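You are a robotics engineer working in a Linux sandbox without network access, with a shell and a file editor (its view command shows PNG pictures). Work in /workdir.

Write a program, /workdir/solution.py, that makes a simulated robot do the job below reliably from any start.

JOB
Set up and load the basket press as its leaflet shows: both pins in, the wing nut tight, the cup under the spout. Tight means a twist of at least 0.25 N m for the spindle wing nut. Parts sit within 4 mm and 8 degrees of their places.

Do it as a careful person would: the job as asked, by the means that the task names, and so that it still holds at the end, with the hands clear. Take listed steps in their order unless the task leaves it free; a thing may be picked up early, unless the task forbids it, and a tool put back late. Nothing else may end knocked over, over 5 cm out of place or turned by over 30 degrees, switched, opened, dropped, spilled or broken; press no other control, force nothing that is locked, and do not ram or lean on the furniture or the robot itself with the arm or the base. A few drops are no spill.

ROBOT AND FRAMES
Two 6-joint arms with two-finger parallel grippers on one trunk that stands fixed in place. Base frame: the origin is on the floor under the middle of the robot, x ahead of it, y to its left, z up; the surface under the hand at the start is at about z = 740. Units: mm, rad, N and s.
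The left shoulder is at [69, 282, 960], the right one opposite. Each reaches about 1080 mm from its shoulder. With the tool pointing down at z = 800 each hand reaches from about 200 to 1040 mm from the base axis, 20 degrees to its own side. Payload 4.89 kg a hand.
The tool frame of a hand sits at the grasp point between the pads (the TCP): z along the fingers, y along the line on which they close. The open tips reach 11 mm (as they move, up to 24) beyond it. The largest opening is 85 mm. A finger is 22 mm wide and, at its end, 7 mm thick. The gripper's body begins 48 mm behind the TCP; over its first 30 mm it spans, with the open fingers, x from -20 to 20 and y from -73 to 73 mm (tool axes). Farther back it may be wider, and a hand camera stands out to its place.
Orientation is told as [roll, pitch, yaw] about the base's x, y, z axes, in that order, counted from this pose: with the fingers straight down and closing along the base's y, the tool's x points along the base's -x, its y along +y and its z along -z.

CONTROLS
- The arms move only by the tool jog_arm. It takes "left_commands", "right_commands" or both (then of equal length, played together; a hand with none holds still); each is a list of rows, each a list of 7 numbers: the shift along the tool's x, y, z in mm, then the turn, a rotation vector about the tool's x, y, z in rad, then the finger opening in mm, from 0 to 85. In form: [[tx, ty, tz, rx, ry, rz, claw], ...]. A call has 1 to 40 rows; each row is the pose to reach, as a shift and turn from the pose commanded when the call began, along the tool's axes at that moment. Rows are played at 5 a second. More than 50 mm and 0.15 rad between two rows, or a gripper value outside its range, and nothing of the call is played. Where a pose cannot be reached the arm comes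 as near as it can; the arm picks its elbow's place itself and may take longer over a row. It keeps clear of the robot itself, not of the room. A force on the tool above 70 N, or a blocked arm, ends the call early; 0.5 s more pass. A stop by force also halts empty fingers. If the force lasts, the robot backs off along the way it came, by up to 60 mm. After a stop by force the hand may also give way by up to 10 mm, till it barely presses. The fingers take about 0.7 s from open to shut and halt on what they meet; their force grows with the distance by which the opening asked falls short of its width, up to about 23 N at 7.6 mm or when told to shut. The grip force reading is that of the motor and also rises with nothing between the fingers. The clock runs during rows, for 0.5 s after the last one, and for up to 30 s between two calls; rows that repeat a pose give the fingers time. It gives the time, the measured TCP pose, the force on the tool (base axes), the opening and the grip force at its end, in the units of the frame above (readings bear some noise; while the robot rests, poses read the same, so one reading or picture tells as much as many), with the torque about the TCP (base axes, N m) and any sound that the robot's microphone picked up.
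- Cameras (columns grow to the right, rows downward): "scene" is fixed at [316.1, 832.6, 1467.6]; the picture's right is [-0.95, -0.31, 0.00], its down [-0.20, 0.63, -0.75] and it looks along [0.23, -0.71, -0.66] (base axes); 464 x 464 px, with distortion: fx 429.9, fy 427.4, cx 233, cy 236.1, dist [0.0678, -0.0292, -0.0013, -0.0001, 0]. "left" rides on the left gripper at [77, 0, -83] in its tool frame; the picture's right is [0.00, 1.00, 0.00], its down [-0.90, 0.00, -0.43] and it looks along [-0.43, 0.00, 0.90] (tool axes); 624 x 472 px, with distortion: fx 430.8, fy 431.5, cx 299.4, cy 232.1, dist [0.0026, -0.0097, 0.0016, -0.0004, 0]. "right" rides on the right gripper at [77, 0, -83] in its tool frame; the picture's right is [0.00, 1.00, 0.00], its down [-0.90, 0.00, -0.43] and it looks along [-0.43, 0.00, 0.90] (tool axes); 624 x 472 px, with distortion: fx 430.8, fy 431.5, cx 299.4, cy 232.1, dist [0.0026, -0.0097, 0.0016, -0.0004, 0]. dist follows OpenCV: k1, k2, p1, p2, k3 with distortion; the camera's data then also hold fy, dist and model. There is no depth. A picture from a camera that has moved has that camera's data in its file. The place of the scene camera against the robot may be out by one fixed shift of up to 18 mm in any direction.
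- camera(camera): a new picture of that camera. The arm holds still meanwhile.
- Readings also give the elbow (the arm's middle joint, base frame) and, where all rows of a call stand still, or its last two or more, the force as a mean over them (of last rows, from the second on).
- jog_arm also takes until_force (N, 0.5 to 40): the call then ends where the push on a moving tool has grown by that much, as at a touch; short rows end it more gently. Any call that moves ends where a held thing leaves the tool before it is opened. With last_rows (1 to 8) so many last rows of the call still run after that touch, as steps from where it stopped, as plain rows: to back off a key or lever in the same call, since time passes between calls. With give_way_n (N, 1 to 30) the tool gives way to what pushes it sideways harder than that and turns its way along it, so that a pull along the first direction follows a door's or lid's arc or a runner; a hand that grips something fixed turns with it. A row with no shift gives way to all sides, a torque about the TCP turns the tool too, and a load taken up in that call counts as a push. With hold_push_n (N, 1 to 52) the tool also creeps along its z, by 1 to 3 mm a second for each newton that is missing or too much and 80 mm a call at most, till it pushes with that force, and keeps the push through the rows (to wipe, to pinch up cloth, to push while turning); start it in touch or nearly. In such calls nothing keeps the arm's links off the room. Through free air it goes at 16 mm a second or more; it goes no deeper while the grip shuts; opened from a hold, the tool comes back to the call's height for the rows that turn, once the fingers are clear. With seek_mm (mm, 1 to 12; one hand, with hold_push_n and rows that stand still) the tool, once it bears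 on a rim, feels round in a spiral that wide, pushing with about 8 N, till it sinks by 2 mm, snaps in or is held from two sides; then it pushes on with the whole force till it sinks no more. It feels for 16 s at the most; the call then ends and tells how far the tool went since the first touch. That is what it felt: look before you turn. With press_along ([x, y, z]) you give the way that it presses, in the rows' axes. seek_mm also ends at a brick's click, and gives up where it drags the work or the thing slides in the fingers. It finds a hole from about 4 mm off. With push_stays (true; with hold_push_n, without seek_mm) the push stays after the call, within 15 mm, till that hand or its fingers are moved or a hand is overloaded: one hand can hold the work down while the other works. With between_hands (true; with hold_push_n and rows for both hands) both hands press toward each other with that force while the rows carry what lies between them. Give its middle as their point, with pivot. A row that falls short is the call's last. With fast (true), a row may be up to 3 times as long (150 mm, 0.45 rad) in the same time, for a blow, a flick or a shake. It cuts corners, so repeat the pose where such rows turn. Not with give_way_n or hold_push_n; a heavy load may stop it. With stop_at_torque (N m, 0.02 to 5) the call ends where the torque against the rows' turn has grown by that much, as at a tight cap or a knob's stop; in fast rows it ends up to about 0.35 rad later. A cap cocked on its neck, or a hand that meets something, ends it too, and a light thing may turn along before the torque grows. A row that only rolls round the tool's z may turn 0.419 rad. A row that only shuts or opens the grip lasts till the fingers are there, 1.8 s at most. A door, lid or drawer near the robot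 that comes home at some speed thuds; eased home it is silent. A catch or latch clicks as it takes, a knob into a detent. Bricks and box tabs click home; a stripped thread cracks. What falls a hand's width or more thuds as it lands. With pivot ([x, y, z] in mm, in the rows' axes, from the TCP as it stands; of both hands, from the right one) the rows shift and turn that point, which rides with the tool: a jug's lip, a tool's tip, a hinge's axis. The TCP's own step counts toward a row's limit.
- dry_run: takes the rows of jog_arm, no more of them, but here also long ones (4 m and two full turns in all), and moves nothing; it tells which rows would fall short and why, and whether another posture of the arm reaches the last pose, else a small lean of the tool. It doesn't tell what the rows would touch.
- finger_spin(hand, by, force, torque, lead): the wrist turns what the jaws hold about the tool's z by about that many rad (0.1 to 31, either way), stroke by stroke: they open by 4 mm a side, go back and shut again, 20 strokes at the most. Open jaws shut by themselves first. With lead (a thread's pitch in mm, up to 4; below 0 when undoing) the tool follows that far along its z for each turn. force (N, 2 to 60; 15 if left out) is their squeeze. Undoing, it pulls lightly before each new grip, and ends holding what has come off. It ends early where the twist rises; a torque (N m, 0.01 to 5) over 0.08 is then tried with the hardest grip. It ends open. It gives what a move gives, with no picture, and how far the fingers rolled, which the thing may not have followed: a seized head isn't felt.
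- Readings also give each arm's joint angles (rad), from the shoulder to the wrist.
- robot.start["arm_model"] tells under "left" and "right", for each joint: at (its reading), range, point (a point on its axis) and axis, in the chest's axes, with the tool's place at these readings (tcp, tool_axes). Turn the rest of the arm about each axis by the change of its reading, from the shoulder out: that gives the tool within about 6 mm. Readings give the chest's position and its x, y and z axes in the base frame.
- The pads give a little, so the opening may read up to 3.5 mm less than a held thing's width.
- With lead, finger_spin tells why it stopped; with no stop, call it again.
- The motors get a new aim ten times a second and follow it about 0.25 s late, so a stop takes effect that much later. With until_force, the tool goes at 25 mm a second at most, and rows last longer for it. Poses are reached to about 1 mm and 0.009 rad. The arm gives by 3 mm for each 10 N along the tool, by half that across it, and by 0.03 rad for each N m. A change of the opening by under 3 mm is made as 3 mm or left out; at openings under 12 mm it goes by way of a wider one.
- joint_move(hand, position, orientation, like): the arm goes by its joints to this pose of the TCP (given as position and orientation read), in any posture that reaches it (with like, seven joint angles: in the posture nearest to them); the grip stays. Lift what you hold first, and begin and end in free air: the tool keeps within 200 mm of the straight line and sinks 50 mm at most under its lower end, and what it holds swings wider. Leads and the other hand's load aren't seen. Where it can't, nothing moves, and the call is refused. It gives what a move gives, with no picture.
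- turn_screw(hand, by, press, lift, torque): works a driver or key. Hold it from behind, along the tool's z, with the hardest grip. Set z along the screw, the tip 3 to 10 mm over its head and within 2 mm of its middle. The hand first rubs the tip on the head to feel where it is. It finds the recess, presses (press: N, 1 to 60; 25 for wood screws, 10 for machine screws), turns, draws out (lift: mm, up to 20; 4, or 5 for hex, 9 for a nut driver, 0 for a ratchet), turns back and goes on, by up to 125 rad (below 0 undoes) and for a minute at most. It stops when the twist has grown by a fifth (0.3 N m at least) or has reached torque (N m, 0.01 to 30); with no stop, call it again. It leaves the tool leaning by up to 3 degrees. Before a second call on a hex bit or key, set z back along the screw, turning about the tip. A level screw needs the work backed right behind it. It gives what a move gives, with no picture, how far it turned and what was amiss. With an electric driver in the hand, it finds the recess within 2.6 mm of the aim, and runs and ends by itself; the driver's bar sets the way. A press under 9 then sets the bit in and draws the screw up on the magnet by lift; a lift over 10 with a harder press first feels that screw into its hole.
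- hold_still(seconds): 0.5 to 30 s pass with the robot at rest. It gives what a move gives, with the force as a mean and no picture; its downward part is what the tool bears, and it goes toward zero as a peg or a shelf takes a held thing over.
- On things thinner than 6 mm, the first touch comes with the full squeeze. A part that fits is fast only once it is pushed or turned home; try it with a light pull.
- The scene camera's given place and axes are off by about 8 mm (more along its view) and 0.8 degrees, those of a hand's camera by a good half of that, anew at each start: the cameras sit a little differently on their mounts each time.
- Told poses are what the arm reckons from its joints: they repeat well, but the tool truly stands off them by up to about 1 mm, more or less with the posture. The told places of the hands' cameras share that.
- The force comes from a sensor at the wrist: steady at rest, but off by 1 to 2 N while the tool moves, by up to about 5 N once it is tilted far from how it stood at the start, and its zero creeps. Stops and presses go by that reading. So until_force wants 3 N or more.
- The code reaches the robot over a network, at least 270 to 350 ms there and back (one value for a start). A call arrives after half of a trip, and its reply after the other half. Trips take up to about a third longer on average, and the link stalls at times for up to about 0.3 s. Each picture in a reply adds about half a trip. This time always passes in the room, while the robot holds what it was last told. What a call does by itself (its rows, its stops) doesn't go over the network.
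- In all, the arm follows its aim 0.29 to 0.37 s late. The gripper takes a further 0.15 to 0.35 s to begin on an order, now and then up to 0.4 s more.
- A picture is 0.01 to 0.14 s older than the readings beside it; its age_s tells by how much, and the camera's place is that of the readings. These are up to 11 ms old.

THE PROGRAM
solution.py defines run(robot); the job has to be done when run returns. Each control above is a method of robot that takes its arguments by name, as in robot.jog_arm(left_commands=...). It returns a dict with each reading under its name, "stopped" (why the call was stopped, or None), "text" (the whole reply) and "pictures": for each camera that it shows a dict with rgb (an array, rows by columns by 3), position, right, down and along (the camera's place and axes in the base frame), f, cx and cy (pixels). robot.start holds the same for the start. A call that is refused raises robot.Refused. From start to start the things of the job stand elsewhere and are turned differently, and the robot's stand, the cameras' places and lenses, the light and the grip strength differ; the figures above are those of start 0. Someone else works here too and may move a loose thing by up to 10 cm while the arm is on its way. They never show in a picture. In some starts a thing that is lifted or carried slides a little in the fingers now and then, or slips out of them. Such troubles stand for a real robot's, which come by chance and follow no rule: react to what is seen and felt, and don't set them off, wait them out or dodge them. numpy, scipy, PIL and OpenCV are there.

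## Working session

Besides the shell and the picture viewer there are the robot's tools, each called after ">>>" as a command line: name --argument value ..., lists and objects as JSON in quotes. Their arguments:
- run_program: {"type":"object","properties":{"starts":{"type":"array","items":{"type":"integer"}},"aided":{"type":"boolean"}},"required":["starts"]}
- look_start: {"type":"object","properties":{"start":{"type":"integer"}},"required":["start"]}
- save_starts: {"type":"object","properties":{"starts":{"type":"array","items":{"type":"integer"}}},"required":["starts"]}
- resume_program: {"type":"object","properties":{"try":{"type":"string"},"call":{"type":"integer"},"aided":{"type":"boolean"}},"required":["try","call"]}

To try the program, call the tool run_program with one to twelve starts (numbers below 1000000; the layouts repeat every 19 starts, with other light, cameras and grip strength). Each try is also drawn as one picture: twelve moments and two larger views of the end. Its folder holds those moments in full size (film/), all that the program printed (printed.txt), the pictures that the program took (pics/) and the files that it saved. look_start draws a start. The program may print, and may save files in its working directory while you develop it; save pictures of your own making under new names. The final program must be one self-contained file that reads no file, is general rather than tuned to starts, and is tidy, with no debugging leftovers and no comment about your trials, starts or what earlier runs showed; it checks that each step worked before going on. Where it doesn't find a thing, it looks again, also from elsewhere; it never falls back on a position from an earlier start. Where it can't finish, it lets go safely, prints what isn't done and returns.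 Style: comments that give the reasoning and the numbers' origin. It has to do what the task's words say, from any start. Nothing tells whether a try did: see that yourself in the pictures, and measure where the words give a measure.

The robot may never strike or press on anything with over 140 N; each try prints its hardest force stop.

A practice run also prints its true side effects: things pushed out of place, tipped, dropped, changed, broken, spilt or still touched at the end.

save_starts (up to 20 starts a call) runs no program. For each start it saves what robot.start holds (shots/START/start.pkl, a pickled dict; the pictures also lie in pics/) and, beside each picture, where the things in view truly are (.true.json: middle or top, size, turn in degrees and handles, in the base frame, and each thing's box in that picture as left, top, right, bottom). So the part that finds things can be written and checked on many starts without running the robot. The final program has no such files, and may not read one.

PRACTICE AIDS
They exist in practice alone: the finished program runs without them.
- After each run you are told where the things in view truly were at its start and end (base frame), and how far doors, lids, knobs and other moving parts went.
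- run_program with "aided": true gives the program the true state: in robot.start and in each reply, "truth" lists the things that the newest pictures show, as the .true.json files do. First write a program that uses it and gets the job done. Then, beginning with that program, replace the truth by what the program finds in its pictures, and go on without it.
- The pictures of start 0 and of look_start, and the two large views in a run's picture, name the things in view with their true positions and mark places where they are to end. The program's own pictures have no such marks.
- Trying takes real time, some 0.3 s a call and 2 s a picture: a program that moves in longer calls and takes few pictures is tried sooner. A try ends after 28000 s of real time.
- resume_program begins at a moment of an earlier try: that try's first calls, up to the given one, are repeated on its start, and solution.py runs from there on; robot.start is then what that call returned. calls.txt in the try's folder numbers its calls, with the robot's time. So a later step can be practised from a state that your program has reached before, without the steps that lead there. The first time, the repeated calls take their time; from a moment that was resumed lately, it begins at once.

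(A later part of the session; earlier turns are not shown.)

```bash
cd /workdir; cat src/i_plan.py
```

```text
# --------------------------------------------------------------------------------------
# Planning: where each part goes, the ways to hold it, and the choice among them.
# --------------------------------------------------------------------------------------
HOVER = 85.0  # from this far behind a grasp, the part lies in the middle of the hand's picture
LEANS = np.radians([0, 12, -12, 24, -24, 36, -36, 48, -48])


class Grasp:
    """A way to hold a part: the tool's pose in the part's frame, and the width between the pads."""

    def __init__(self, tool, width, play, cost):
        self.tool, self.width, self.cost = tool, width, cost
        self.opening = min(WIDE, width + 2 * play)  # on the way to the part
        self.release = min(self.opening, width + 7)


def pinches(spot, axis, width, bite, cost=0.0, leans=LEANS, play=6.0, down=-UP):
    """Grasps from above that close on a spot along an axis, leaning about that axis.

    The pads' lowest corner ends bite mm under the spot; a leaning pad meets the spot near that
    corner. Spot, axis and the way down are given in the part's frame.
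    """
    frame = pose(spot)
    across = unit(np.cross(axis, down))
    frame[:3, :3] = np.c_[across, axis, np.cross(across, axis)]
    grasps = []
    for lean in leans:
        aside = 9.6 * np.sin(lean)
        depth = (bite - (11 - abs(aside)) * abs(np.sin(lean))) / np.cos(lean)
        tool = frame @ pose(turn=(0, lean, 0)) @ pose((aside, 0, depth - tip_reach(width)))
        grasps += [Grasp(tool @ flat(yaw=flip), width, play, cost + 1.5 * lean ** 2) for flip in (0, np.pi)]
    return grasps


ROUND = [level(k * np.pi / 12) for k in range(12)]
STAVE_GAPS = {k: level(k * np.pi / 10) for k in range(-4, 5)}

# The grasps with which upright parts go into the press.
# A half is held by its wall, at a gap between two staves, so that each pad lies on both.
HALF_GRASPS = [grasp for k in range(-3, 4) for bite, cost in ((12, 0), (6, 0.5))
               for grasp in pinches(56.3 * STAVE_GAPS[k] + (HALF_HEIGHT - 9) * UP, STAVE_GAPS[k],
                                    7.5, bite, cost + 0.06 * k * k, LEANS[:7], play=7)]
GRASPS = {
    BLACK_HALF: HALF_GRASPS,
    SILVER_HALF: HALF_GRASPS,
    # Bags and boards are held across, beside the notch, where the inner finger clears the spindle.
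    MASH_BAG: [grasp for y in (-26, -22, 22, 26)
               for grasp in pinches((24.5, y, BAG_HEIGHT - 12), X, 46, 9, 0.1 * (abs(y) - 22), play=8)],
    HALF_MOON: [grasp for y in (-26, -22, 22, 26) for grasp in pinches((25, y, 8), X, 48, 6, 0.1 * (abs(y) - 22))],
    PRESS_BLOCK: pinches((0, 0, 15), X, 73.4, 7) + [
        grasp for x in (-24, 0, 24) for grasp in pinches((x, 0, 16), Y, 21.4, 8, 0.3 + abs(x) / 50)],
    THRUST_PLATE: [grasp for axis in ROUND for grasp in pinches((0, 0, 16), axis, 32, 5.5)],
    WING_NUT: pinches((0, 0, 13), Y, 28.4, 8) + pinches((0, 0, 14), X, 59.2, 7, 0.5),
    # Held near the pads' edge, the cup goes under the spout with 7 mm more room for the hand.
    MUST_CUP: [grasp for axis in ROUND for grasp in pinches((0, 0, 30), axis, 47, 8)] + [
        grasp for axis in ROUND for side in (-7, 7)
        for grasp in pinches(30 * UP + side * np.cross(UP, axis), axis, 47, 10, 1.5, leans=(0.08 * np.sign(side),))],
    # A pin lies flat and has to stand: the hand's leans before and after add up to a right angle.
    BASKET_PIN: pinches((0, 0, 10), Y, 14, 5.5, down=X,
                        leans=np.radians([0, 10, -10, 20, -20, 27, -27, 34, -34, 45, -45, 54, -54])),
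}
# An easel is held in the middle of its panel's top edge, between the struts.
EASEL_GRASPS = pinches((146, 256, 0), level(-np.pi / 6), 3, 6, play=14, down=-level(np.pi / 3))

# All the lines on which a part can be pinched at all, as (spot, axis, width): for one that is
# hemmed in or has fallen over.
HALF_LINES = ([(56.3 * axis + z * UP, axis, 7.5) for axis in STAVE_GAPS.values() for z in (7, 36, 65)]
              + [(56.3 * axis + 36 * UP, UP, 71.6) for axis in STAVE_GAPS.values()])
LINES = {
    BLACK_HALF: HALF_LINES,
    SILVER_HALF: HALF_LINES,
    MASH_BAG: [((24.5, y, z), X, 48) for y in (-22, 0, 22) for z in (13, 26, 39)]
    + [((x, y, 26), UP, BAG_HEIGHT) for x, y in ((16, 0), (34, 0), (22, -25), (22, 25))],
    HALF_MOON: [((25, y, 7), level(turn), 50) for y in (-12, 0, 12) for turn in (-0.3, 0, 0.3)]
    + [((x, y, 7), UP, BOARD_HEIGHT) for x, y in ((17, 0), (40, 0), (12, -30), (12, 30))],
    PRESS_BLOCK: [((0, 0, 13), X, 73.4)] + [((x, 0, 13), axis, width) for x in (-28, 0, 28)
                                            for axis, width in ((Y, 21.4), (UP, BLOCK_HEIGHT))],
    THRUST_PLATE: [((0, 0, z), axis, width) for axis in ROUND for z, width in ((16, 32), (4.5, 67.8))]
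    + [(side * 28 * axis + 4 * UP, UP, 8.2) for axis in ROUND[::2] for side in (-1, 1)],
    WING_NUT: [((0, 0, 11), axis, 28.4) for axis in ROUND[4:9]] + [((0, 0, 14), X, 59.2), ((0, 0, 11), UP, 22)]
    + [((x, 0, 14), Y, 7.6) for x in (-27, 27)],
    MUST_CUP: [((0, 0, z), axis, width) for axis in ROUND for z, width in ((12, 44), (30, 47))] + [((0, 0, 21), UP, 41.5)],
    BASKET_PIN: [((0, 0, z), level(np.pi / 2 + turn), width) for turn in (-0.2, 0, 0.2)
                 for z, width in ((22, 14), (10, 14), (-2, 14), (-14, 5.8), (-26, 5.8))]
    + [((0, y, -7), UP, PIN_SHAFT + PIN_HEAD) for y in (-6, 0, 6)],
}


def spare_grasps(thing, table):
    """Grasps on all of a thing's lines that are level enough as it lies now."""
    down, grasps = -thing.pose[2, :3], []
    for (spot, axis, width), play in itertools.product(LINES[thing.kind], (5.5, 3.2)):
        slope = abs(down @ axis)
        # The lower finger's outer edge stays 1.3 mm over the table.
        room = apply(thing.pose, spot)[2] - table - 1.3 - (width / 2 + play + 7) * slope
        for bite in {min(room, 9.0), min(room, 4.0)}:
            if slope < 0.6 and bite > 1.5:
                grasps += pinches(spot, axis, width, bite, 0.1 * (15 - bite - play) + slope, play=play, down=down)
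    return grasps


class Place:
    """Where a part belongs, in the press's frame.

    mouth: the height from which on the part has to be well lined up.
    above: the height from which it comes straight down.
    drop: the fingers do not fit into the basket beside this part, so they let go at its rim.
    entry: the part comes down that far to the side of its place and then moves in.
    thread: the part is let go that far above its place, and then screwed down.
    """

    def __init__(self, name, kind, T, mouth, above=SPINDLE_TOP + 18, drop=False, entry=(0, 0, 0), thread=0.0):
        self.name, self.kind, self.pose, self.mouth, self.above = name, kind, T, mouth, above
        self.drop, self.entry, self.thread = drop, np.array(entry, float), thread
        self.free_turn = kind is BASKET_PIN or kind is WING_NUT or not kind.repeats
        count = 24 if self.free_turn else kind.repeats
        self.variants = [T @ flat(z=thread, yaw=2 * np.pi * k / count) for k in range(count)]
        self.thing, self.done = None, False

    def error(self, T):
        """How far the middle of a part at T is from its place (mm), and how far it is turned (rad)."""
        D, middle = inv(self.pose) @ T, self.kind.shape.middle
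        turn = 0.0 if self.free_turn else wrap(yaw_of(D), 2 * np.pi / self.kind.repeats)
        return np.linalg.norm(apply(D, middle) - middle), np.hypot(turn, tilt_of(D))


BOARD_LEVEL = FLOOR + BAG_HEIGHT
BLOCK_LEVEL = BOARD_LEVEL + BOARD_HEIGHT
PLATE_LEVEL = BLOCK_LEVEL + BLOCK_HEIGHT
NUT_LEVEL = PLATE_LEVEL + PLATE_HEIGHT
FIRST_TURN = 1.5  # the nut is turned this far onto the thread before it is let go


def leaflet():
    """The leaflet's steps in their order. The back of the press is its side away from the spout."""
    sides = (("back", 0), ("front", np.pi))
    return [
        Place("black-hooped half", BLACK_HALF, flat(z=FLOOR), FLOOR + 3),
        # The halves meet with hardly a gap, and the tray leaves 8 mm round them.
        Place("silver-hooped half", SILVER_HALF, flat(z=FLOOR, yaw=np.pi), FLOOR + 3, entry=(-4, 0, 0)),
        *(Place(f"{name} pin", BASKET_PIN, flat(0, y, FLOOR + SILVER_LUG_TOP), FLOOR + SILVER_LUG_TOP)
          for name, y in (("first", -POST_Y), ("second", POST_Y))),
        *(Place(f"{name} mash bag", MASH_BAG, flat(z=FLOOR, yaw=yaw), RIM, drop=True) for name, yaw in sides),
        *(Place(f"{name} board", HALF_MOON, flat(z=BOARD_LEVEL, yaw=yaw), RIM, drop=True) for name, yaw in sides),
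        *(Place(f"{name} block", PRESS_BLOCK, flat(0, y, BLOCK_LEVEL), RIM) for name, y in (("first", 20), ("second", -20))),
        Place("thrust plate", THRUST_PLATE, flat(z=PLATE_LEVEL), SPINDLE_TOP),
        Place("wing nut", WING_NUT, flat(z=NUT_LEVEL), SPINDLE_TOP, thread=SPINDLE_TOP - 4 - NUT_LEVEL),
        # The spout overhangs the cup's rim by 9 mm.
        Place("cup", MUST_CUP, flat(CUP_X, 0, CUP_LEVEL), CUP_LEVEL, above=82, entry=(-15, 0, 0))]


def tightness(room):
    """What a clearance costs: nothing from 8 mm on, and under 1 mm it will not do."""
    return np.inf if room < 1 else max(0.0, 8 - room) ** 2 / 16


def strain(arm, T):
    """What a posture costs: a nearly straight elbow or a wrist near its end leaves no way to correct."""
    joints = arm.kinematics.solve(T, arm.world.slack)
    if joints is None:
        return np.inf
    return 2 * max(0.0, 0.7 - joints[2]) + max(0.0, abs(joints[5]) - 2.4) + max(0.0, abs(joints[4] - np.pi / 2) - 0.7)


def slant_of(T):
    """How far the z axis of a tool or camera is from pointing straight down."""
    return np.pi - tilt_of(T)


def taking_cost(arm, thing, grasp):
    """The cost of taking a thing where it lies."""
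    tool = thing.pose @ grasp.tool
    cost = strain(arm, tool) + 2 * max(0.0, slant_of(tool @ arm.mount) - 0.5) ** 2  # steep views measure best
    cost += 2 * arm.world.failed.count(grasp)
    for T, opening, ignore in ((tool, grasp.opening, ()), (tool, grasp.width, (thing,)),
                               (tool @ flat(z=-25), grasp.opening, ()), (tool @ flat(z=-55), grasp.opening, ()),
                               (tool @ flat(z=-HOVER), WIDE, ()), (shifted(tool, 40 * UP), grasp.width, (thing,)),
                               (shifted(tool, 100 * UP), grasp.width, (thing,))):
        if cost < np.inf:
            cost += tightness(arm.room(T, opening, ignore) + 3 * (T is not tool))
    return cost


def release_pose(world, place, target, hold, width):
    """The pose at which a part is let go that lies at hold in the tool's frame."""
    if place is None or not place.drop:
        return target
    tips = apply(target @ inv(hold), gripper_balls(round(width))[:, :3])[:, 2].min()
    return shifted(target, max(0.0, world.press.pose[2, 3] + RIM + 1.5 - tips) * UP)


def giving_cost(arm, thing, grasp, target, place=None):
    """The cost of bringing a thing down to a pose, in the press or on the table."""
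    world = arm.world
    tool = release_pose(world, place, target, inv(grasp.tool), grasp.width) @ grasp.tool
    ignore = [thing]
    if place and place.drop:
        ignore += [other for other in world.things if other.place and other.kind in HALVES]
    rise = max(60.0, world.table + place.above + 2 - target[2, 3]) if place else 100.0
    cost = strain(arm, tool) + 0.03 * (tool[2, 3] - (target @ grasp.tool)[2, 3])
    stations = [shifted(tool, height * UP) for height in (0, 25, rise)]
    if place and place.kind is BASKET_PIN:
        # From some 28 degrees off the pin's axis the camera sees the point past the head, and
        # sees it shift against the hole whichever way.
        sight = unit((tool @ arm.mount)[:3, 3] - target[:3, 3])
        cost += 8 * (np.arccos(sight[2]) - 0.5) ** 2
    if place and place.entry.any():
        stations += [shifted(T, world.press.pose[:3, :3] @ place.entry) for T in stations]
    if place and place.thread:
        stations += [target @ flat(z=z, yaw=-turn) @ grasp.tool
                  for z, turn in ((0, FIRST_TURN / 2), (0, FIRST_TURN), (60, FIRST_TURN))]
    for T in stations:
        if cost < np.inf:
            cost += tightness(arm.room(T, grasp.release, ignore) + 3 * (T[2, 3] > tool[2, 3] + 1))
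    return cost


def fingertips(spots):
    """Tool poses in which the shut fingertips bear on one of these spots from above, upright or leaning."""
    return [flat(*spot, heading) @ TOOL_DOWN @ pose(turn=(0, lean, 0)) @ pose((11 * np.sign(lean), 0, -tip_reach(0)))
            for spot in spots for heading in np.arange(24) * np.pi / 12 for lean in np.arange(-7, 8) * 0.13]


def touching_cost(arm, thing, T, shifts=()):
    """The cost of coming down on a thing with the shut fingertips, and of sliding it through some shifts."""
    cost = strain(arm, T)
    for shift in (0 * UP, 35 * UP, 70 * UP, *shifts):
        if cost < np.inf:
            cost += tightness(arm.room(shifted(T, shift), 0, [thing]))
    return cost


def cheapest(options, best=(np.inf, None)):
    """The (cost, choice) that costs least, of (least cost, choice, function that gives the rest)."""
    for least, choice, rest in sorted(options, key=lambda option: option[0]):
        if least < best[0]:
            best = min(best, (least + rest(), choice), key=lambda pair: pair[0])
    return best


def usable(holds, cost_of):
    """The (cost, arm, grasp) that can be done, the cheapest first."""
    costs = [(grasp.cost + cost_of(arm, grasp), arm, grasp) for arm, grasp in holds]
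    return sorted((entry for entry in costs if entry[0] < np.inf), key=lambda entry: entry[0])


def easel_hold(arms, easel, goal):
    """The (arm, grasp) with which an easel is best slid to a pose, or None."""
    start, costs = easel.pose, []
    for easel.pose in (goal, start):
        costs.append([grasp.cost + taking_cost(arm, easel, grasp) for arm in arms for grasp in EASEL_GRASPS])
    costs = np.sum(costs, axis=0)
    return list(itertools.product(arms, EASEL_GRASPS))[costs.argmin()] if costs.min() < np.inf else None


def hands_apart(first, second):
    """Whether a second hand can come to a part that the first one holds, and the first one leave."""
    stations = [(0, first.opening, 0, second.opening), (0, first.width, 0, second.width),
                (0, first.width, 25, second.opening), (0, first.width, 50, WIDE), (0, first.width, HOVER, WIDE),
                (25, first.opening, 0, second.width), (50, first.opening, 0, second.width)]
    # The fingers' points lie 5 mm apart, so less than that may already be a touch.
    return all(ball_gap(moved(first.tool @ flat(z=-back), gripper_balls(round(opening))),
                        moved(second.tool @ flat(z=-away), gripper_balls(round(other)))) > 6
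               for back, opening, away, other in stations)


def meeting_pose(giver, thing, first, second):
    """A pose of the thing in the air at which both arms can hold it, or None."""
    taker = giver.other

    def rest(T):
        stations = [(giver, T @ first.tool @ flat(z=-back)) for back in (0, 60)]
        stations += [(taker, T @ second.tool @ flat(z=-back)) for back in (0, HOVER)]
        if min(arm.room(tool, WIDE, [thing]) for arm, tool in stations) < 20:
            return np.inf
        joints = [arm.kinematics.solve(tool) for arm, tool in stations]
        near = min(ball_gap(np.vstack(giver.kinematics.balls(joints[0])), taker.body(joints[2])),
                   ball_gap(np.vstack(taker.kinematics.balls(joints[2])), giver.body(joints[0])))
        return 0.0 if near > 25 else np.inf

    rng = np.random.default_rng(2)
    poses = [pose(rng.uniform((420, -200, 180), (700, 200, 400)) + giver.world.table * UP, turn)
             for turn in Rotation.random(1500, 3).as_rotvec()]
    return cheapest((strain(giver, T @ first.tool) + strain(taker, T @ second.tool) + slant_of(T @ second.tool) / 4,
                     T, functools.partial(rest, T)) for T in poses)[1]


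class Plans:
    """The ways to get a thing to a place or nearer to it. Each gives its (cost, details)."""

    def __init__(self, arms, thing, place, spots):
        self.arms, self.thing, self.place, self.spots = arms, thing, place, spots
        self.world = arms[0].world
        self.targets = [self.world.press.pose @ variant for variant in place.variants]
        self.holds = list(itertools.product(arms, GRASPS[thing.kind]))

    def takings(self):
        spare = itertools.product(self.arms, spare_grasps(self.thing, self.world.table))
        return usable([*self.holds, *spare], lambda arm, grasp: taking_cost(arm, self.thing, grasp))

    def givings(self):
        return usable(self.holds, lambda arm, grasp: min(giving_cost(arm, self.thing, grasp, T, self.place)
                                                         for T in self.targets))

    def onward_cost(self, T, options):
        """What the cheapest of some (cost, arm, grasp) would cost if the thing lay at T."""
        start, self.thing.pose = self.thing.pose, T
        cost = cheapest((cost, arm, functools.partial(taking_cost, arm, self.thing, grasp))
                        for cost, arm, grasp in options)[0]
        self.thing.pose = start
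        return cost

    def direct(self):
        """In one go: (arm, grasp, target, place)."""
        thing, place, best = self.thing, self.place, (np.inf, None)
        for arm, grasp in sorted(self.holds, key=lambda hold: hold[1].cost):
            if grasp.cost < best[0]:
                cost = grasp.cost + taking_cost(arm, thing, grasp)
                best = cheapest(((cost, (arm, grasp, T, place), functools.partial(giving_cost, arm, thing, grasp, T, place))
                                 for T in self.targets), best)
        return best

    def way_round(self):
        """Lay it down upright where a direct move can follow: (arm, grasp, spot)."""
        firsts = [entry for entry in self.takings if slant_of(self.thing.kind.rest @ entry[2].tool) < 1.0]
        best = (np.inf, None)
        for T in self.spots if firsts and self.givings else ():
            cost, details = cheapest((cost, (arm, grasp, T), functools.partial(giving_cost, arm, self.thing, grasp, T))
                                     for cost, arm, grasp in firsts)
            if cost + self.givings[0][0] < best[0]:
                best = min(best, (cost + self.onward_cost(T, self.givings), details), key=lambda pair: pair[0])
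            if best[0] < firsts[0][0] + self.givings[0][0] + 1.5:
                break
        return best[0] + 0.5, best[1]

    def hand_over(self):
        """Set a fallen part upright by passing it to the other hand: (arm, grasp, other's grasp, pose)."""
        kind = self.thing.kind
        seconds = sorted((grasp for grasp in GRASPS[kind] if slant_of(kind.rest @ grasp.tool) < 0.5),
                         key=lambda grasp: grasp.cost)
        for cost, arm, first in [] if kind.upright(self.thing.pose) else self.takings[:60]:
            for second in itertools.islice((grasp for grasp in seconds if hands_apart(first, grasp)), 2):
                T = meeting_pose(arm, self.thing, first, second)
                if T is not None:
                    return cost + 6, (arm, first, second, T)
        return np.inf, None

    def drag(self):
        """Slide a low part under the shut fingertips to where it can be grasped: (arm, touch, shift)."""
        thing, world = self.thing, self.world
        top = apply(thing.pose, thing.shape.corners)[:, 2].max()
        if top > world.table + 30:  # a taller one would tip over
            return np.inf, None
        # The tips may press anywhere well within its outline.
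        spots = thing.middle + [(0, 0, 0), *(30 * level(k * np.pi / 6) for k in range(12))]
        spots = spots[(thing.shape.distance(apply(inv(thing.pose), spots)) < -4) | (np.arange(13) == 0)]
        starts = [(touching_cost(arm, thing, T) + slant_of(T), arm, T)
                  for T in fingertips([(x, y, top) for x, y, _ in spots]) for arm in self.arms]
        starts = [(cost, arm, T) for cost, arm, T in starts if cost < np.inf and arm.room(T @ flat(z=-HOVER), WIDE) > 3]
        holds = [(grasp.cost, arm, grasp) for arm, grasp in self.holds]
        margin = min(8, world.clearance(moved(thing.pose, thing.balls()), [thing]) - 1)
        for distance, heading in itertools.product((40, 80, 120, 160, 200), np.arange(24) * np.pi / 12):
            way = np.linspace(0, distance, distance // 20 + 1)[1:, None] * level(heading)
            swept = np.vstack([moved(shifted(thing.pose, shift), thing.balls()) for shift in way])
            if starts and world.clearance(swept, [thing]) > margin and world.bare_room(swept[:, :3]).min() > 0:
                cost = self.onward_cost(shifted(thing.pose, way[-1]), holds)
                if cost < 3:
                    cost, details = cheapest((least, (arm, inv(thing.pose) @ T, way[-1]),
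                                              functools.partial(touching_cost, arm, thing, T, way))
                                             for least, arm, T in starts)
                    if details:
                        return cost + 8, details
        return np.inf, None

    def make_way(self):
        """Slide an easel aside that keeps the arms from the thing: (easel, its new pose)."""
        world, options = self.world, []
        holds = [(grasp.cost, arm, grasp) for arm, grasp in self.holds]

        def rest(easel, goal):
            start, easel.pose = easel.pose, goal
            cost = self.onward_cost(self.thing.pose, holds)
            easel.pose = start
            return cost if cost < 4 and easel_hold(self.arms, easel, goal) else np.inf

        for easel in [thing for thing in world.things if thing.shape is EASEL]:
            for distance, heading in itertools.product((40, 70, 100), np.arange(8) * np.pi / 4):
                way = steps(easel.pose, shifted(easel.pose, distance * level(heading)), 15)
                swept = np.vstack([moved(T, easel.balls()) for T in way])
                # Close round the easel, the floor plan shows only its shade.
                beyond = (swept[:, 2] < world.table + 30) & (EASEL.distance(apply(inv(easel.pose), swept[:, :3])) > 30)
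                if world.clearance(swept, [easel]) > 8 and (world.bare_room(swept[beyond]) > 0).all():
                    options.append((10 + distance / 100, (easel, way[-1]), functools.partial(rest, easel, way[-1])))
        return cheapest(options)
```

```bash
cd /workdir; cat src/j_bench.py src/k_job.py
```

```text
# --------------------------------------------------------------------------------------
# Knowing the table: a survey with both hand cameras, and a fresh look before each grasp.
# --------------------------------------------------------------------------------------
AREA = np.array([(170, -700), (1200, 700)])  # all that the arms can reach of the table
STOCK = {SILVER_HALF: 1, BLACK_HALF: 1, MASH_BAG: 2, HALF_MOON: 2, THRUST_PLATE: 1, WING_NUT: 1,
         MUST_CUP: 1, BASKET_PIN: 2, PIN_HOLDER: 1, PRESS_BLOCK: 2}
SEEN = 0.3  # the least support of a fit to a part that is looked at closely


class Bench:
    """The two arms, and what they know of the table."""

    def __init__(self, robot):
        self.world = World(TABLE)
        self.arms = [Arm(robot, side, self.world) for side in ("left", "right")]
        self.arms[0].other, self.arms[1].other = self.arms[::-1]
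        self.old_views, self.old_poses = [], {}  # the survey's views, and where they show each part

    def park(self, arm):
        aside = flat(340, arm.outward * 600, self.world.table + 400) @ TOOL_DOWN
        if not arm.held and gap(arm.tool, aside)[0] > 20:
            arm.travel(aside, WIDE)

    def visit(self, arm, T):
        """The view from a tool pose, in a list that is empty if the arm cannot get there."""
        try:
            self.park(arm.other)
            arm.travel(T, WIDE)
        except Trouble:
            return []
        return [arm.look()]

    def sweep_table(self, shift=0.0):
        """Views of the whole table from above; the hand turns between them, for the calibration."""
        views = []
        for arm in self.arms:
            for x, y, heading, slant in ((400, 450, 0.2, 0), (420, 130, -0.9, 0), (670, 110, 0.6, 0.1), (950, 120, -0.5, 0.5),
                                         (900, 450, 0.1, 0.4), (640, 520, 1.2, 0.2)):
                target = (x + shift, arm.outward * (y - shift), self.world.table)
                views += self.visit(arm, arm.aimed(target, 490, arm.outward * heading + shift / 100, slant))
        return views

    def look_round(self, arm, target, distance, count, slants=(-0.5, -0.15, 0.2, 0.55), start=None, screens=()):
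        """Views of a point from as different sides as the arm can reach, beginning near the pose start.

        They look past the easels, and past the (shape, pose) pairs in screens.
        """
        def apart(A, B):
            return np.dot(gap(A @ arm.mount, B @ arm.mount), (1, 60))

        start = arm.tool if start is None else start
        screens = [*screens, *self.world.easels()]
        options = [arm.aimed(target, distance, heading, slant)
                   for heading in np.arange(12) * np.pi / 6 for slant in slants]
        options = [T for T in options if arm.room(T, WIDE) > 20 and not any(
            shape.hides(apply(inv(U), [target]), (inv(U) @ T @ arm.mount)[:3, 3])[0] for shape, U in screens)]
        views, visited = [], []
        while options and len(views) < count:
            ranks = [-min(apart(T, U) for U in visited) if visited else apart(T, start) for T in options]
            visited.append(options.pop(int(np.argmin(ranks))))
            views += self.visit(arm, visited[-1])
        return views

    def look_at(self, target, distance, count, screens=()):
        """Views of a point by the nearer arm, and by the other one as far as they are too few."""
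        views = []
        for arm in sorted(self.arms, key=lambda arm: np.linalg.norm(target - arm.kinematics.base)):
            views += self.look_round(arm, target, distance, count - len(views), screens=screens)
        return views

    def survey(self):
        """Find the press, set the cameras right on it, then find the easels and the parts."""
        world, views = self.world, []
        for shift in (0, 90, -70):
            views += self.sweep_table(shift)
            if not views:
                continue
            learn_wood(views, world.table)
            guesses = Chart(views, *AREA, world.table).matches(THE_PRESS, THE_PRESS.rests[0])[:1]
            if guesses:
                press = fit(PRESS, guesses[0], views, (5, 5, 0.01, 1e-5, 1e-5, 0.04))[0]
                press, support = calibrate(press, views, (6, 3, 1.5))
                if support > 0.5:
                    break
        else:
            raise Trouble("the press was not found")
        world.press = Thing(PRESS, press)
        world.things = [world.press]
        while len(world.things) < 5:
            T = Chart(views, *(AREA + ((0, -300), (100, 300))), world.table, world.bulk([world.press])).easel()
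            if T is None:
                break
            world.things.append(Thing(EASEL, T, margin=3.0))
        with self.wary():
            for arm in self.arms[::-1]:  # only close views tell a camera's shift from its turn
                views += self.look_round(arm, apply(press, (-30, 0, 70)), 235, 5)
        world.press.pose = calibrate(press, views, (4, 2, 1, 0))[0]
        world.table = world.press.pose[2, 3]
        chart = Chart(views, *AREA, world.table, world.easels())
        for kind in STOCK:
            finds = chart.find(kind, world.bulk(), kind.rests[:1])[:STOCK[kind]]
            world.things += [Thing(kind.shape, T, kind) for quality, T in finds if quality > kind.bar]
        world.floor_plan = chart.bare([thing for thing in world.things if thing.kind])
        with self.wary():
            self.track_down(views)
        self.old_views, self.old_poses = views, {thing: thing.pose for thing in world.things if thing.kind}

    @contextlib.contextmanager
    def wary(self):
        """Keep the arms over the tallest loose part, as long as it is unsure what lies where."""
        self.world.unseen = HALF_HEIGHT + 10
        try:
            yield
        finally:
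            self.world.unseen = 0.0

    def missing(self, kind):
        return STOCK[kind] - sum(thing.kind is kind for thing in self.world.things)

    def examine(self, kind, lead, views, bar):
        """Add the part that close views show near a pose, however it lies, if there is one."""
        world, point = self.world, apply(lead, kind.shape.middle)
        if close := self.look_at(point, 200 + kind.shape.radius, 3, world.bulk()):
            views = [view for view in views if view.shows(point[None], world.easels())[0]][:5]
            quality, T = Hunt(kind, views + close, world.table, world.bulk()).identify(lead, close)
            if quality > bar:
                world.things.append(Thing(kind.shape, T, kind))

    def track_down(self, views):
        """Look closely at what has the outline of a missing part that lies on the table."""
        world = self.world
        chart = Chart(views, *AREA, world.table, world.easels())
        for kind in filter(self.missing, STOCK):
            for quality, T in chart.find(kind, world.bulk(), kind.rests, 6)[:3]:
                if self.missing(kind) and quality > 0.5 * kind.bar:
                    self.examine(kind, T, [], 0.9 * kind.bar)

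    def revisit(self, olds):
        """Take some of the survey's views again; returns pairs of the new and the old one."""
        return [(view, old) for old in sorted(olds, key=self.old_views.index) for arm in self.arms if arm.lens is old.lens
                for view in self.visit(arm, old.pose @ inv(arm.mount @ arm.lens.offset))]

    def take_stock(self, pairs):
        """See whether the loose things are still there, and look closely at what is new since the survey."""
        world, views = self.world, [view for view, old in pairs]
        for thing in [thing for thing in world.things if thing.kind and not thing.place]:
            if sum(view.shows(thing.middle[None], world.bulk([thing]))[0] for view in views) > 1:
                try:
                    self.see_again(thing, views)
                except Lost:
                    world.things.remove(thing)
        gone = [(thing.shape, T) for thing, T in self.old_poses.items()
                if thing not in world.things or gap(thing.pose, T)[0] > 5]
        for view, old in pairs:
            view.news = changes(view, old, world.table, gone)
        for kind in filter(self.missing, STOCK):
            for lead in itertools.islice(Hunt(kind, views, world.table, world.bulk()).leads(), 4):
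                self.examine(kind, lead, views, 0.75 * kind.bar)  # what is new is hardly a look-alike
                if not self.missing(kind):
                    break

    def review(self, point):
        """Look round a point, where something may have been moved or have fallen, and if need be everywhere."""
        round_it = np.vstack([ring(radius, self.world.table) for radius in (40, 150)]) + point * (1, 1, 0)
        olds = sorted(self.old_views, key=lambda old: -old.shows(round_it, self.world.easels()).sum())
        pairs = []
        with self.wary():
            for some in (olds[:5], olds[5:]):
                pairs += self.revisit(some)
                self.take_stock(pairs)
                if not any(map(self.missing, STOCK)):
                    return
            if pairs:
                self.track_down([view for view, old in pairs])

    def search(self, kind):
        """Look over the whole table from new places for a loose part of a kind."""
        for shift in (60, -50):
            with self.wary():
                if views := self.sweep_table(shift):
                    self.track_down(views)
            if any(thing.kind is kind and not thing.place for thing in self.world.things):
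                return
        raise Stuck(f"a {kind.name} was not found")

    def see_again(self, thing, views):
        """Fit a loose thing anew."""
        kind, world = thing.kind, self.world
        axes, spread = flat(*thing.middle, yaw_of(thing.pose @ inv(kind.rest))), (3, 3, 0.1, 1e-5, 1e-5, 0.08)
        # Only two views tell how a fallen part leans, and whether a pin lies with one end raised.
        if len(views) > 1 and not kind.upright(thing.pose):
            spread = (3, 3, 1, 0.06, 0.06, 0.1)
        elif len(views) > 1 and kind is BASKET_PIN:
            spread = (3, 3, 1, 1e-5, 0.08, 0.1)
        T, support = fit(thing.shape, thing.pose, views, spread, world.bulk([thing]), axes)
        if support * kind.likeness([T], views, [view.open_pixels() for view in views])[0] ** 0.15 < SEEN:
            raise Lost(thing, f"the {kind.name} is not where it had been")
        thing.pose = shifted(T, max(0.0, world.table - apply(T, thing.shape.points)[:, 2].min()) * UP)

    def see_press(self, views):
        """The press as these views have it: this takes out what the arm is off by in this posture."""
        press = self.world.press
        T, support = fit(PRESS, press.pose, views, (0.4, 0.4, 0.2, 1e-5, 1e-5, 0.001), self.world.bulk([press]))
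        return T if support > 0.4 else press.pose

    def free_spots(self, thing, rest):
        """Poses on bare table, clear of all else, in which a thing can be laid down; near ones first."""
        world, centred = self.world, shifted(rest, -apply(rest, thing.shape.middle) * (1, 1, 0))
        reach = np.linalg.norm(apply(centred, thing.shape.corners)[:, :2], axis=1).max()
        places, room = (array[::10, ::10] for array in world.floor_plan)
        places = places[room > max(reach, 40)]  # the fingers need room as well
        middle = np.array([520, 0, world.table])  # both arms reach well here
        order = np.argsort(np.linalg.norm(places - middle, axis=1) + 0.3 * np.linalg.norm(places - thing.middle, axis=1))
        clear = (place for place in places[order] if world.clearance(np.array([(*place + 20 * UP, reach)]), [thing]) > 35)
        return [flat(*place, yaw) @ centred for place in itertools.islice(clear, 12) for yaw in np.arange(8) * np.pi / 4]


# --------------------------------------------------------------------------------------
# The job: take each part, bring it to its place, and see that it sits there.
# --------------------------------------------------------------------------------------
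class Wrench:
    """A hand that works the nut from straight above, holding its hub between the wings."""
    PITCH = 2.0
    CLEAR = 68.0  # this opening passes round the wings
    TWIST = 0.6  # N m: the 0.25 that is asked for, and twice the reading's chatter on top

    def __init__(self, arm, nut):
        self.arm, self.nut, self.hold = arm, nut, GRASPS[WING_NUT][0].tool
        self.level, self.roll = NUT_LEVEL, 0.0  # the nut's height, and the wrist's last joint

    def tool_at(self, level, roll):
        arm = self.arm
        for turn in (0, np.pi):
            joints = arm.kinematics.solve(arm.world.press.pose @ flat(z=level, yaw=turn) @ self.hold)
            if joints is not None:
                return arm.kinematics.tool(np.r_[joints[:5], -arm.outward * roll])
        raise Trouble("the wing nut is out of reach")

    def room(self):
        try:
            return min(self.arm.room(self.tool_at(NUT_LEVEL + height, roll), self.CLEAR, [self.nut])
                       for height in (0, HOVER) for roll in np.arange(-1.6, 2.9, 0.4))
        except Trouble:
            return -np.inf

    def rolled(self, end):
        """Rolls from the present one to end; a row that only rolls may take 0.419 rad."""
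        return np.linspace(self.roll, end, int(abs(end - self.roll) / 0.4) + 2)[1:]

    def stroke(self):
        """Up to half a turn with the nut; tells whether the twist rose."""
        def level(roll):
            return max(self.level - (roll - self.roll) * self.PITCH / (2 * np.pi), NUT_LEVEL)

        arm = self.arm
        arm.grip(0)
        stopped = arm.send([self.tool_at(level(roll), roll) for roll in self.rolled(np.pi / 2)], stop_at_torque=0.12)
        reached = -arm.outward * arm.joints[5] if stopped else np.pi / 2
        self.level, self.roll = level(reached), reached
        return bool(stopped)

    def pull_tight(self):
        """Turn on in small steps, each held still for a steady reading; tells whether it got tight.

        The hub slips in the pads till the wings bear on the fingers, some 0.45 rad on.
        """
        arm, twists = self.arm, [0.0]
        while self.roll < 2.85 and min(twists[-2:]) < self.TWIST:
            self.roll += 0.05 if twists[-1] > self.TWIST / 2 else 0.1
            arm.send([self.tool_at(self.level, self.roll)] * 4)
            twists.append(arm.torque[2])
        arm.grip(WIDE)
        arm.send([arm.aim] * 3)
        return min(twists[-2:]) - arm.torque[2] > 0.8 * self.TWIST

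    def screw_down(self, seen):
        """Work the nut from where it is seen, in the press's frame; tells whether it got tight."""
        arm, press = self.arm, self.arm.world.press.pose
        self.level = max(seen[2, 3], NUT_LEVEL)
        self.roll = wrap(yaw_of(inv(self.tool_at(self.level, 0)) @ press @ seen @ self.hold), np.pi)
        arm.line(self.tool_at(self.level + 40, self.roll), opening=self.CLEAR)
        tight = False
        if not arm.line(self.tool_at(self.level, self.roll), step=5, until_force=6):
< truncated lines 284-456 >
...put_aside(taker)

    def slide(self, arm, thing, tool, shift):
        """From above, put the shut fingertips on a thing and slide it.

        Pressing with 6 N, their rubber holds better than the thing's underside does.
        """
        arm.travel(shifted(tool, 70 * UP), 0)
        if arm.line(shifted(tool, -5 * UP), step=4, until_force=4) and arm.tool[2, 3] < tool[2, 3] + 8:
            start = arm.aim
            rows = steps(start, shifted(start, shift), max(0.7, np.linalg.norm(shift) / 30))
            arm.send([start] * 3 + rows + rows[-1:] * 3, hold_push_n=6, press_along=arm.downward())
            thing.pose = shifted(thing.pose, (arm.tool - start)[:3, 3] * (1, 1, 0))
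        arm.rise(3, 8, 20, 45, 70)

    def drag(self, thing, arm, touch, shift):
        self.approach(arm, thing, thing.pose @ touch)
        self.slide(arm, thing, thing.pose @ touch, shift)
        self.review(thing.middle)

    def slide_easel(self, easel, goal):
        """Pinch an easel's top edge and slide it to a pose, then see where it stands."""
        hold = easel_hold(self.arms, easel, goal)
        if hold is None:
            raise Trouble("the easel is out of reach")
        (arm, grasp), start = hold, easel.pose
        self.park(arm.other)
        arm.travel(start @ grasp.tool @ flat(z=-55), grasp.opening)
        if not arm.line(start @ grasp.tool, step=5, until_force=6):
            arm.grip(0)
            arm.line(shifted(goal @ grasp.tool, 2 * UP), step=4, until_force=25)
            arm.grip(grasp.opening)
        easel.pose = arm.tool @ inv(grasp.tool)
        arm.line(arm.aim @ flat(z=-HOVER), step=10)
        views = self.look_round(arm, apply(easel.pose, (151, 275, 0)), 280, 2)
        guesses = (shifted(start, (easel.pose - start)[:3, 3] * (1, 1, 0)), start)
        easel.pose = max((fit(EASEL, T, views, (5, 5, 0.01, 1e-5, 1e-5, 0.04)) for T in guesses), key=lambda pair: pair[1])[0]

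    def make_way(self, thing, easel, goal):
        self.homes.setdefault(easel, easel.pose)
        self.slide_easel(easel, goal)

    # ---- setting in
    def set_in(self, arm, place, target):
        """Bring the held thing to its place and let go of it there; returns the tool's pose there."""
        world, thing = self.world, arm.held
        targets = sorted((world.press.pose @ variant for variant in place.variants), key=lambda T: gap(T, target)[1])
        variant = inv(world.press.pose) @ self.best_target(arm, targets, place)

        def tool_at(press, height, entry=1):
            T = release_pose(world, place, press @ shifted(variant, entry * place.entry), arm.hold, arm.grasp.width)
            return shifted(T, height * UP) @ inv(arm.hold)

        def line_up(height):
            views = [self.see_hold(arm)]
            press = self.see_press(views)
            if place.kind is BASKET_PIN:
                if gap(arm.hold, inv(arm.grasp.tool))[1] > 0.15:  # one camera no longer tells where its point is
                    raise Trouble("the pin has swung in the fingers")
                for half in self.places[:2]:
                    with contextlib.suppress(Lost):
                        self.measure(half, views)
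            self.best_target(arm, [world.press.pose @ variant], place)
            arm.line(tool_at(press, height), step=10)
            return press

        bottom = apply(tool_at(world.press.pose, 0) @ arm.hold, thing.shape.points)[:, 2].min() - world.table
        above, near = place.above - bottom, max(0.0, place.mouth + 6 - bottom)
        arm.travel(tool_at(world.press.pose, above))
        for _ in range(3):
            try:
                if not arm.line(tool_at(line_up(above), near), step=5, until_force=6):
                    press = line_up(near)
                    if self.seat(arm, place, tool_at(press, 0), tool_at(press, 0, 0)):
                        break
            except Trouble:
                if arm.held:
                    arm.line(shifted(arm.aim, (tool_at(world.press.pose, above) - arm.aim)[2, 3] * UP), step=15)
                raise
            deep = thing.pose[2, 3] < world.table + RIM - 3
            arm.line(shifted(arm.aim, (tool_at(world.press.pose, 0) - arm.aim)[:3, 3] * (1, 1, 0) + 2 * UP), step=3)
            arm.line(tool_at(world.press.pose, above), step=15)
            if place.drop:  # stopped at the rim it has met the wall, and farther down its twin
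                variant = variant @ flat(x=1.0 if deep else -0.8)
        else:
            raise Surprise(world.press.middle, f"the {place.name} does not go into its place")
        if place.thread:
            self.start_thread(arm)
        tool, thing.place, place.thing = arm.aim, place, thing
        self.let_go(arm, max(60, world.table + place.above + 22 - arm.tool[2, 3]))
        if not place.thread:
            thing.pose = world.press.pose @ variant
        return tool

    def seat(self, arm, place, beside, tool):
        """The last few mm; tells whether the held thing got to its place."""
        if place.drop:
            return not arm.line(tool, step=3, until_force=5)
        if place.entry.any():
            if arm.line(shifted(beside, 4 * UP), step=2, until_force=5):
                return False
            arm.line(shifted(tool, 4 * UP), step=2, until_force=5)
            tool = shifted(tool, (arm.aim - tool)[:3, 3] * (1, 1, 0))
        if place.kind is BASKET_PIN:
            return self.thread_pin(arm, tool)
        return self.touch_down(arm, tool, 7 if place.mouth == SPINDLE_TOP else 4) < 3

    def thread_pin(self, arm, tool):
        """Lower the held pin through both lugs into the post; tells whether it went in.

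        The point goes into each lug's hole where that is seen, and draws the lug along to the next.
        """
        post, path = (tool @ arm.hold)[:3, 3], []
        for half, depths in ((self.places[1], (-4, 6)), (self.places[0], (6, 13.5))):
            holes = apply(half.thing.pose, [(0, -POST_Y, 0), (0, POST_Y, 0)])
            aside = min((holes - post) * (1, 1, 0), key=np.linalg.norm)
            path += [shifted(tool, aside + (PIN_SHAFT - depth) * UP) for depth in depths]
        path = [arm.aim, *path, shifted(tool, (PIN_SHAFT - 13.5) * UP), shifted(tool, -8 * UP)]
        rows = [T for A, B in zip(path, path[1:]) for T in steps(A, B, 1.5)]
        # The post begins 15 mm down. A pin that is 5 mm into it finds the rest of its way alone;
        # one that meets nothing at all has missed the lugs.
        return bool(arm.send(rows, until_force=7)) and arm.tool[2, 3] - tool[2, 3] < PIN_SHAFT - 20

    def measure(self, place, views):
        """Fit the part in a place against the press; returns its pose in the press's frame."""
        world, thing = self.world, place.thing
        press = self.see_press(views)
        guesses = [thing.pose]
        if place.thread:  # the nut's wings may point anywhere
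            guesses = [thing.pose @ flat(yaw=turn) for turn in np.arange(10) * np.pi / 10]
        if place.drop:  # it has fallen anyhow, and shadows in the basket can pass for its outline
            guesses = [thing.pose @ flat(x, yaw=turn) for x in (-1.5, 1.5) for turn in (-0.05, 0, 0.05)]
        close, wide = (max((fit(thing.shape, T, views, spread, world.bulk([thing])) for T in guesses),
                           key=lambda pair: pair[1])
                       for spread in ((1.5, 1.5, 0.5, 0.005, 0.005, 0.04), (4, 4, 4, 0.08, 0.08, 0.15)))
        T, support = wide if wide[1] > close[1] + (0.1 if place.drop else 0.05) else close
        if support < SEEN or place.kind is BASKET_PIN and not shows_brass(T, views):
            raise Lost(thing, f"the {place.name} is not seen in its place")
        thing.pose = world.press.pose @ inv(press) @ T
        return inv(press) @ T

    def sits(self, place, views):
        """Whether a part sits well in its place; a doubt is settled by views from other sides."""
        # The job allows 4 mm and 0.14 rad. The halves have to be closer, for the lugs to meet.
        limits = (2.5, 0.03) if place.kind in HALVES else (4.0, 0.12) if place.drop else (3.0, 0.1)
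        with contextlib.suppress(Lost):
            if np.less(place.error(self.measure(place, views)), limits).all():
                return True
        views = views + self.look_at(place.thing.middle, 230, 2)
        return np.less(place.error(self.measure(place, views)), limits).all()

    # ---- the wing nut
    def start_thread(self, arm):
        """Turn the held nut onto the first thread under a light push, so that it stays."""
        axis = self.world.press.pose
        turns = [axis @ flat(yaw=-turn) @ inv(axis) @ arm.aim for turn in np.linspace(0, FIRST_TURN, 12)[1:]]
        arm.send(turns, hold_push_n=4, press_along=arm.downward())

    def tighten(self, place):
        """Run the nut down and pull it tight; returns views of it."""
        nut = place.thing
        wrenches = [Wrench(arm, nut) for arm in sorted(self.arms, key=lambda arm: gap(arm.tool, nut.pose)[0])]
        wrench = next((wrench for wrench in wrenches if wrench.room() > 1), None)
        if wrench is None:
            raise Stuck("there is no room to turn the wing nut")
        tight = False
        for _ in range(4):
            views = self.visit(wrench.arm, wrench.tool_at(NUT_LEVEL + HOVER, 0))
            if tight:
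                return views
            seen = self.measure(place, views)
            if np.hypot(*seen[:2, 3]) > 3.5 or tilt_of(seen) > 0.12:
                raise Trouble("the wing nut is not square on the spindle")
            tight = wrench.screw_down(seen)
        raise Stuck("the wing nut does not come tight")

    # ---- the bags and the boards, which have to be dropped
    def aim_beside_twin(self, place, again):
        """Aim a bag or board 1 mm clear of the spindle, and 3 mm clear of its twin as that lies."""
        outward, turn = 1.0, 0.0
        for twin in self.places:
            if twin.kind is place.kind and twin.thing and twin is not place:
                if again:  # the twin may be what was in the way
                    with contextlib.suppress(Lost):
                        self.measure(twin, self.look_at(twin.thing.middle, 230, 2))
                        self.settle(twin)
                off = inv(self.world.press.pose @ twin.pose) @ twin.thing.pose
                # Right in their places the two leave 2 mm between them, and 3.4 mm to the wall.
                outward, turn = np.clip(1 - off[0, 3], 1, 2), np.clip(yaw_of(off), -0.06, 0.06)
        place.variants = [place.pose @ flat(x=12, yaw=turn) @ flat(x=outward - 12)]

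    def settle(self, place):
        """Slide a dropped part to within about half of what the job allows."""
        thing, goal = place.thing, self.world.press.pose @ place.pose
        for _ in range(3):
            miss = (apply(goal, thing.shape.middle) - thing.middle) * (1, 1, 0)
            if np.linalg.norm(miss) < 2.2:
                return
            shift = miss + 1.5 * unit(miss)  # the arm and the rubber give that much before it moves
            # 30 mm from the spindle, there is room for the hand over the tips.
            spot = apply(goal, (30, 0, thing.shape.corners[:, 2].max())) - miss / 2
            touch = cheapest((strain(arm, T) + 2 * slant_of(T), (arm, T), functools.partial(touching_cost, arm, thing, T, [shift]))
                             for T in fingertips([spot]) for arm in self.arms)[1]
            if touch is None:
                return
            arm, tool = touch
            self.park(arm.other)
            self.slide(arm, thing, tool, shift)
            place.done = self.sits(place, self.look_round(arm, thing.middle, 230, 1, (-0.2, 0.2)))

    # ---- the whole
    def bring(self, thing, arm, grasp, target, place):
        self.take(arm, thing, grasp)
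        if place.kind is HALF_MOON:  # held off its middle, a board lands 1 mm toward the fingers
            place.variants = [T @ flat(y=-np.sign(grasp.tool[1, 3])) for T in place.variants]
        self.world.failed.append(grasp)
        tool = self.set_in(arm, place, target)
        self.world.failed.pop()
        if not place.thread:
            views = self.visit(arm, tool @ flat(z=-HOVER - 20)) or self.look_at(thing.middle, 230, 1)
            place.done = self.sits(place, views)

    def attempt(self, place, again):
        """One try at a step of the leaflet; tells whether the step is over."""
        stays = place.drop or place.thread  # such a part cannot be taken out again
        if not (stays and place.thing):
            if place.drop:
                self.aim_beside_twin(place, again)
            method, thing, details = self.choose(place)
            method(thing, *details)
        if place.drop and place.thing:
            self.settle(place)
        if place.thread and place.thing:
            place.done = self.sits(place, self.tighten(place))
        return place.done or stays and place.thing

    def fill(self, place):
        """Do a step of the leaflet, and try it anew as long as something goes amiss."""
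        doubts = []  # points round which the table may have changed
        self.world.failed.clear()
        for tries in range(14):
            try:
                for arm in self.arms:
                    if arm.held:
                        self.put_aside(arm)
                while doubts:
                    self.review(doubts.pop())
                if self.attempt(place, tries > 0):
                    return
            except Trouble as trouble:
                print(f"{place.name}: {trouble}")
                if isinstance(trouble, Surprise):
                    doubts.append(trouble.point)
                if isinstance(trouble, Lost):
                    self.world.things.remove(trouble.thing)
                    if trouble.thing.place:
                        trouble.thing.place.thing, trouble.thing.place.done = None, False
        raise Stuck(f"the {place.name} did not get into its place")

    def withdraw(self):
        """Set down what is still held, put the easels back, and take both hands away."""
        for arm in self.arms:
            with contextlib.suppress(Trouble):
                if arm.held:
                    self.put_aside(arm)
        for easel, home in 3 * list(self.homes.items()):
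            with contextlib.suppress(Trouble):
                if gap(easel.pose, home)[0] > 12 and not any(arm.held for arm in self.arms):
                    self.slide_easel(easel, home)
        for arm in self.arms:
            with contextlib.suppress(Trouble):
                self.park(arm)


def run(robot):
    job = Job(robot)
    try:
        job.survey()
        for place in job.places:
            job.fill(place)
    except (Stuck, Trouble, robot.Refused) as reason:
        print(f"Stopped: {reason}")
    job.withdraw()
    undone = [place.name for place in job.places if not place.done]
    print("Not done: " + ", ".join(undone) if undone else "The press is set up and loaded.")
```

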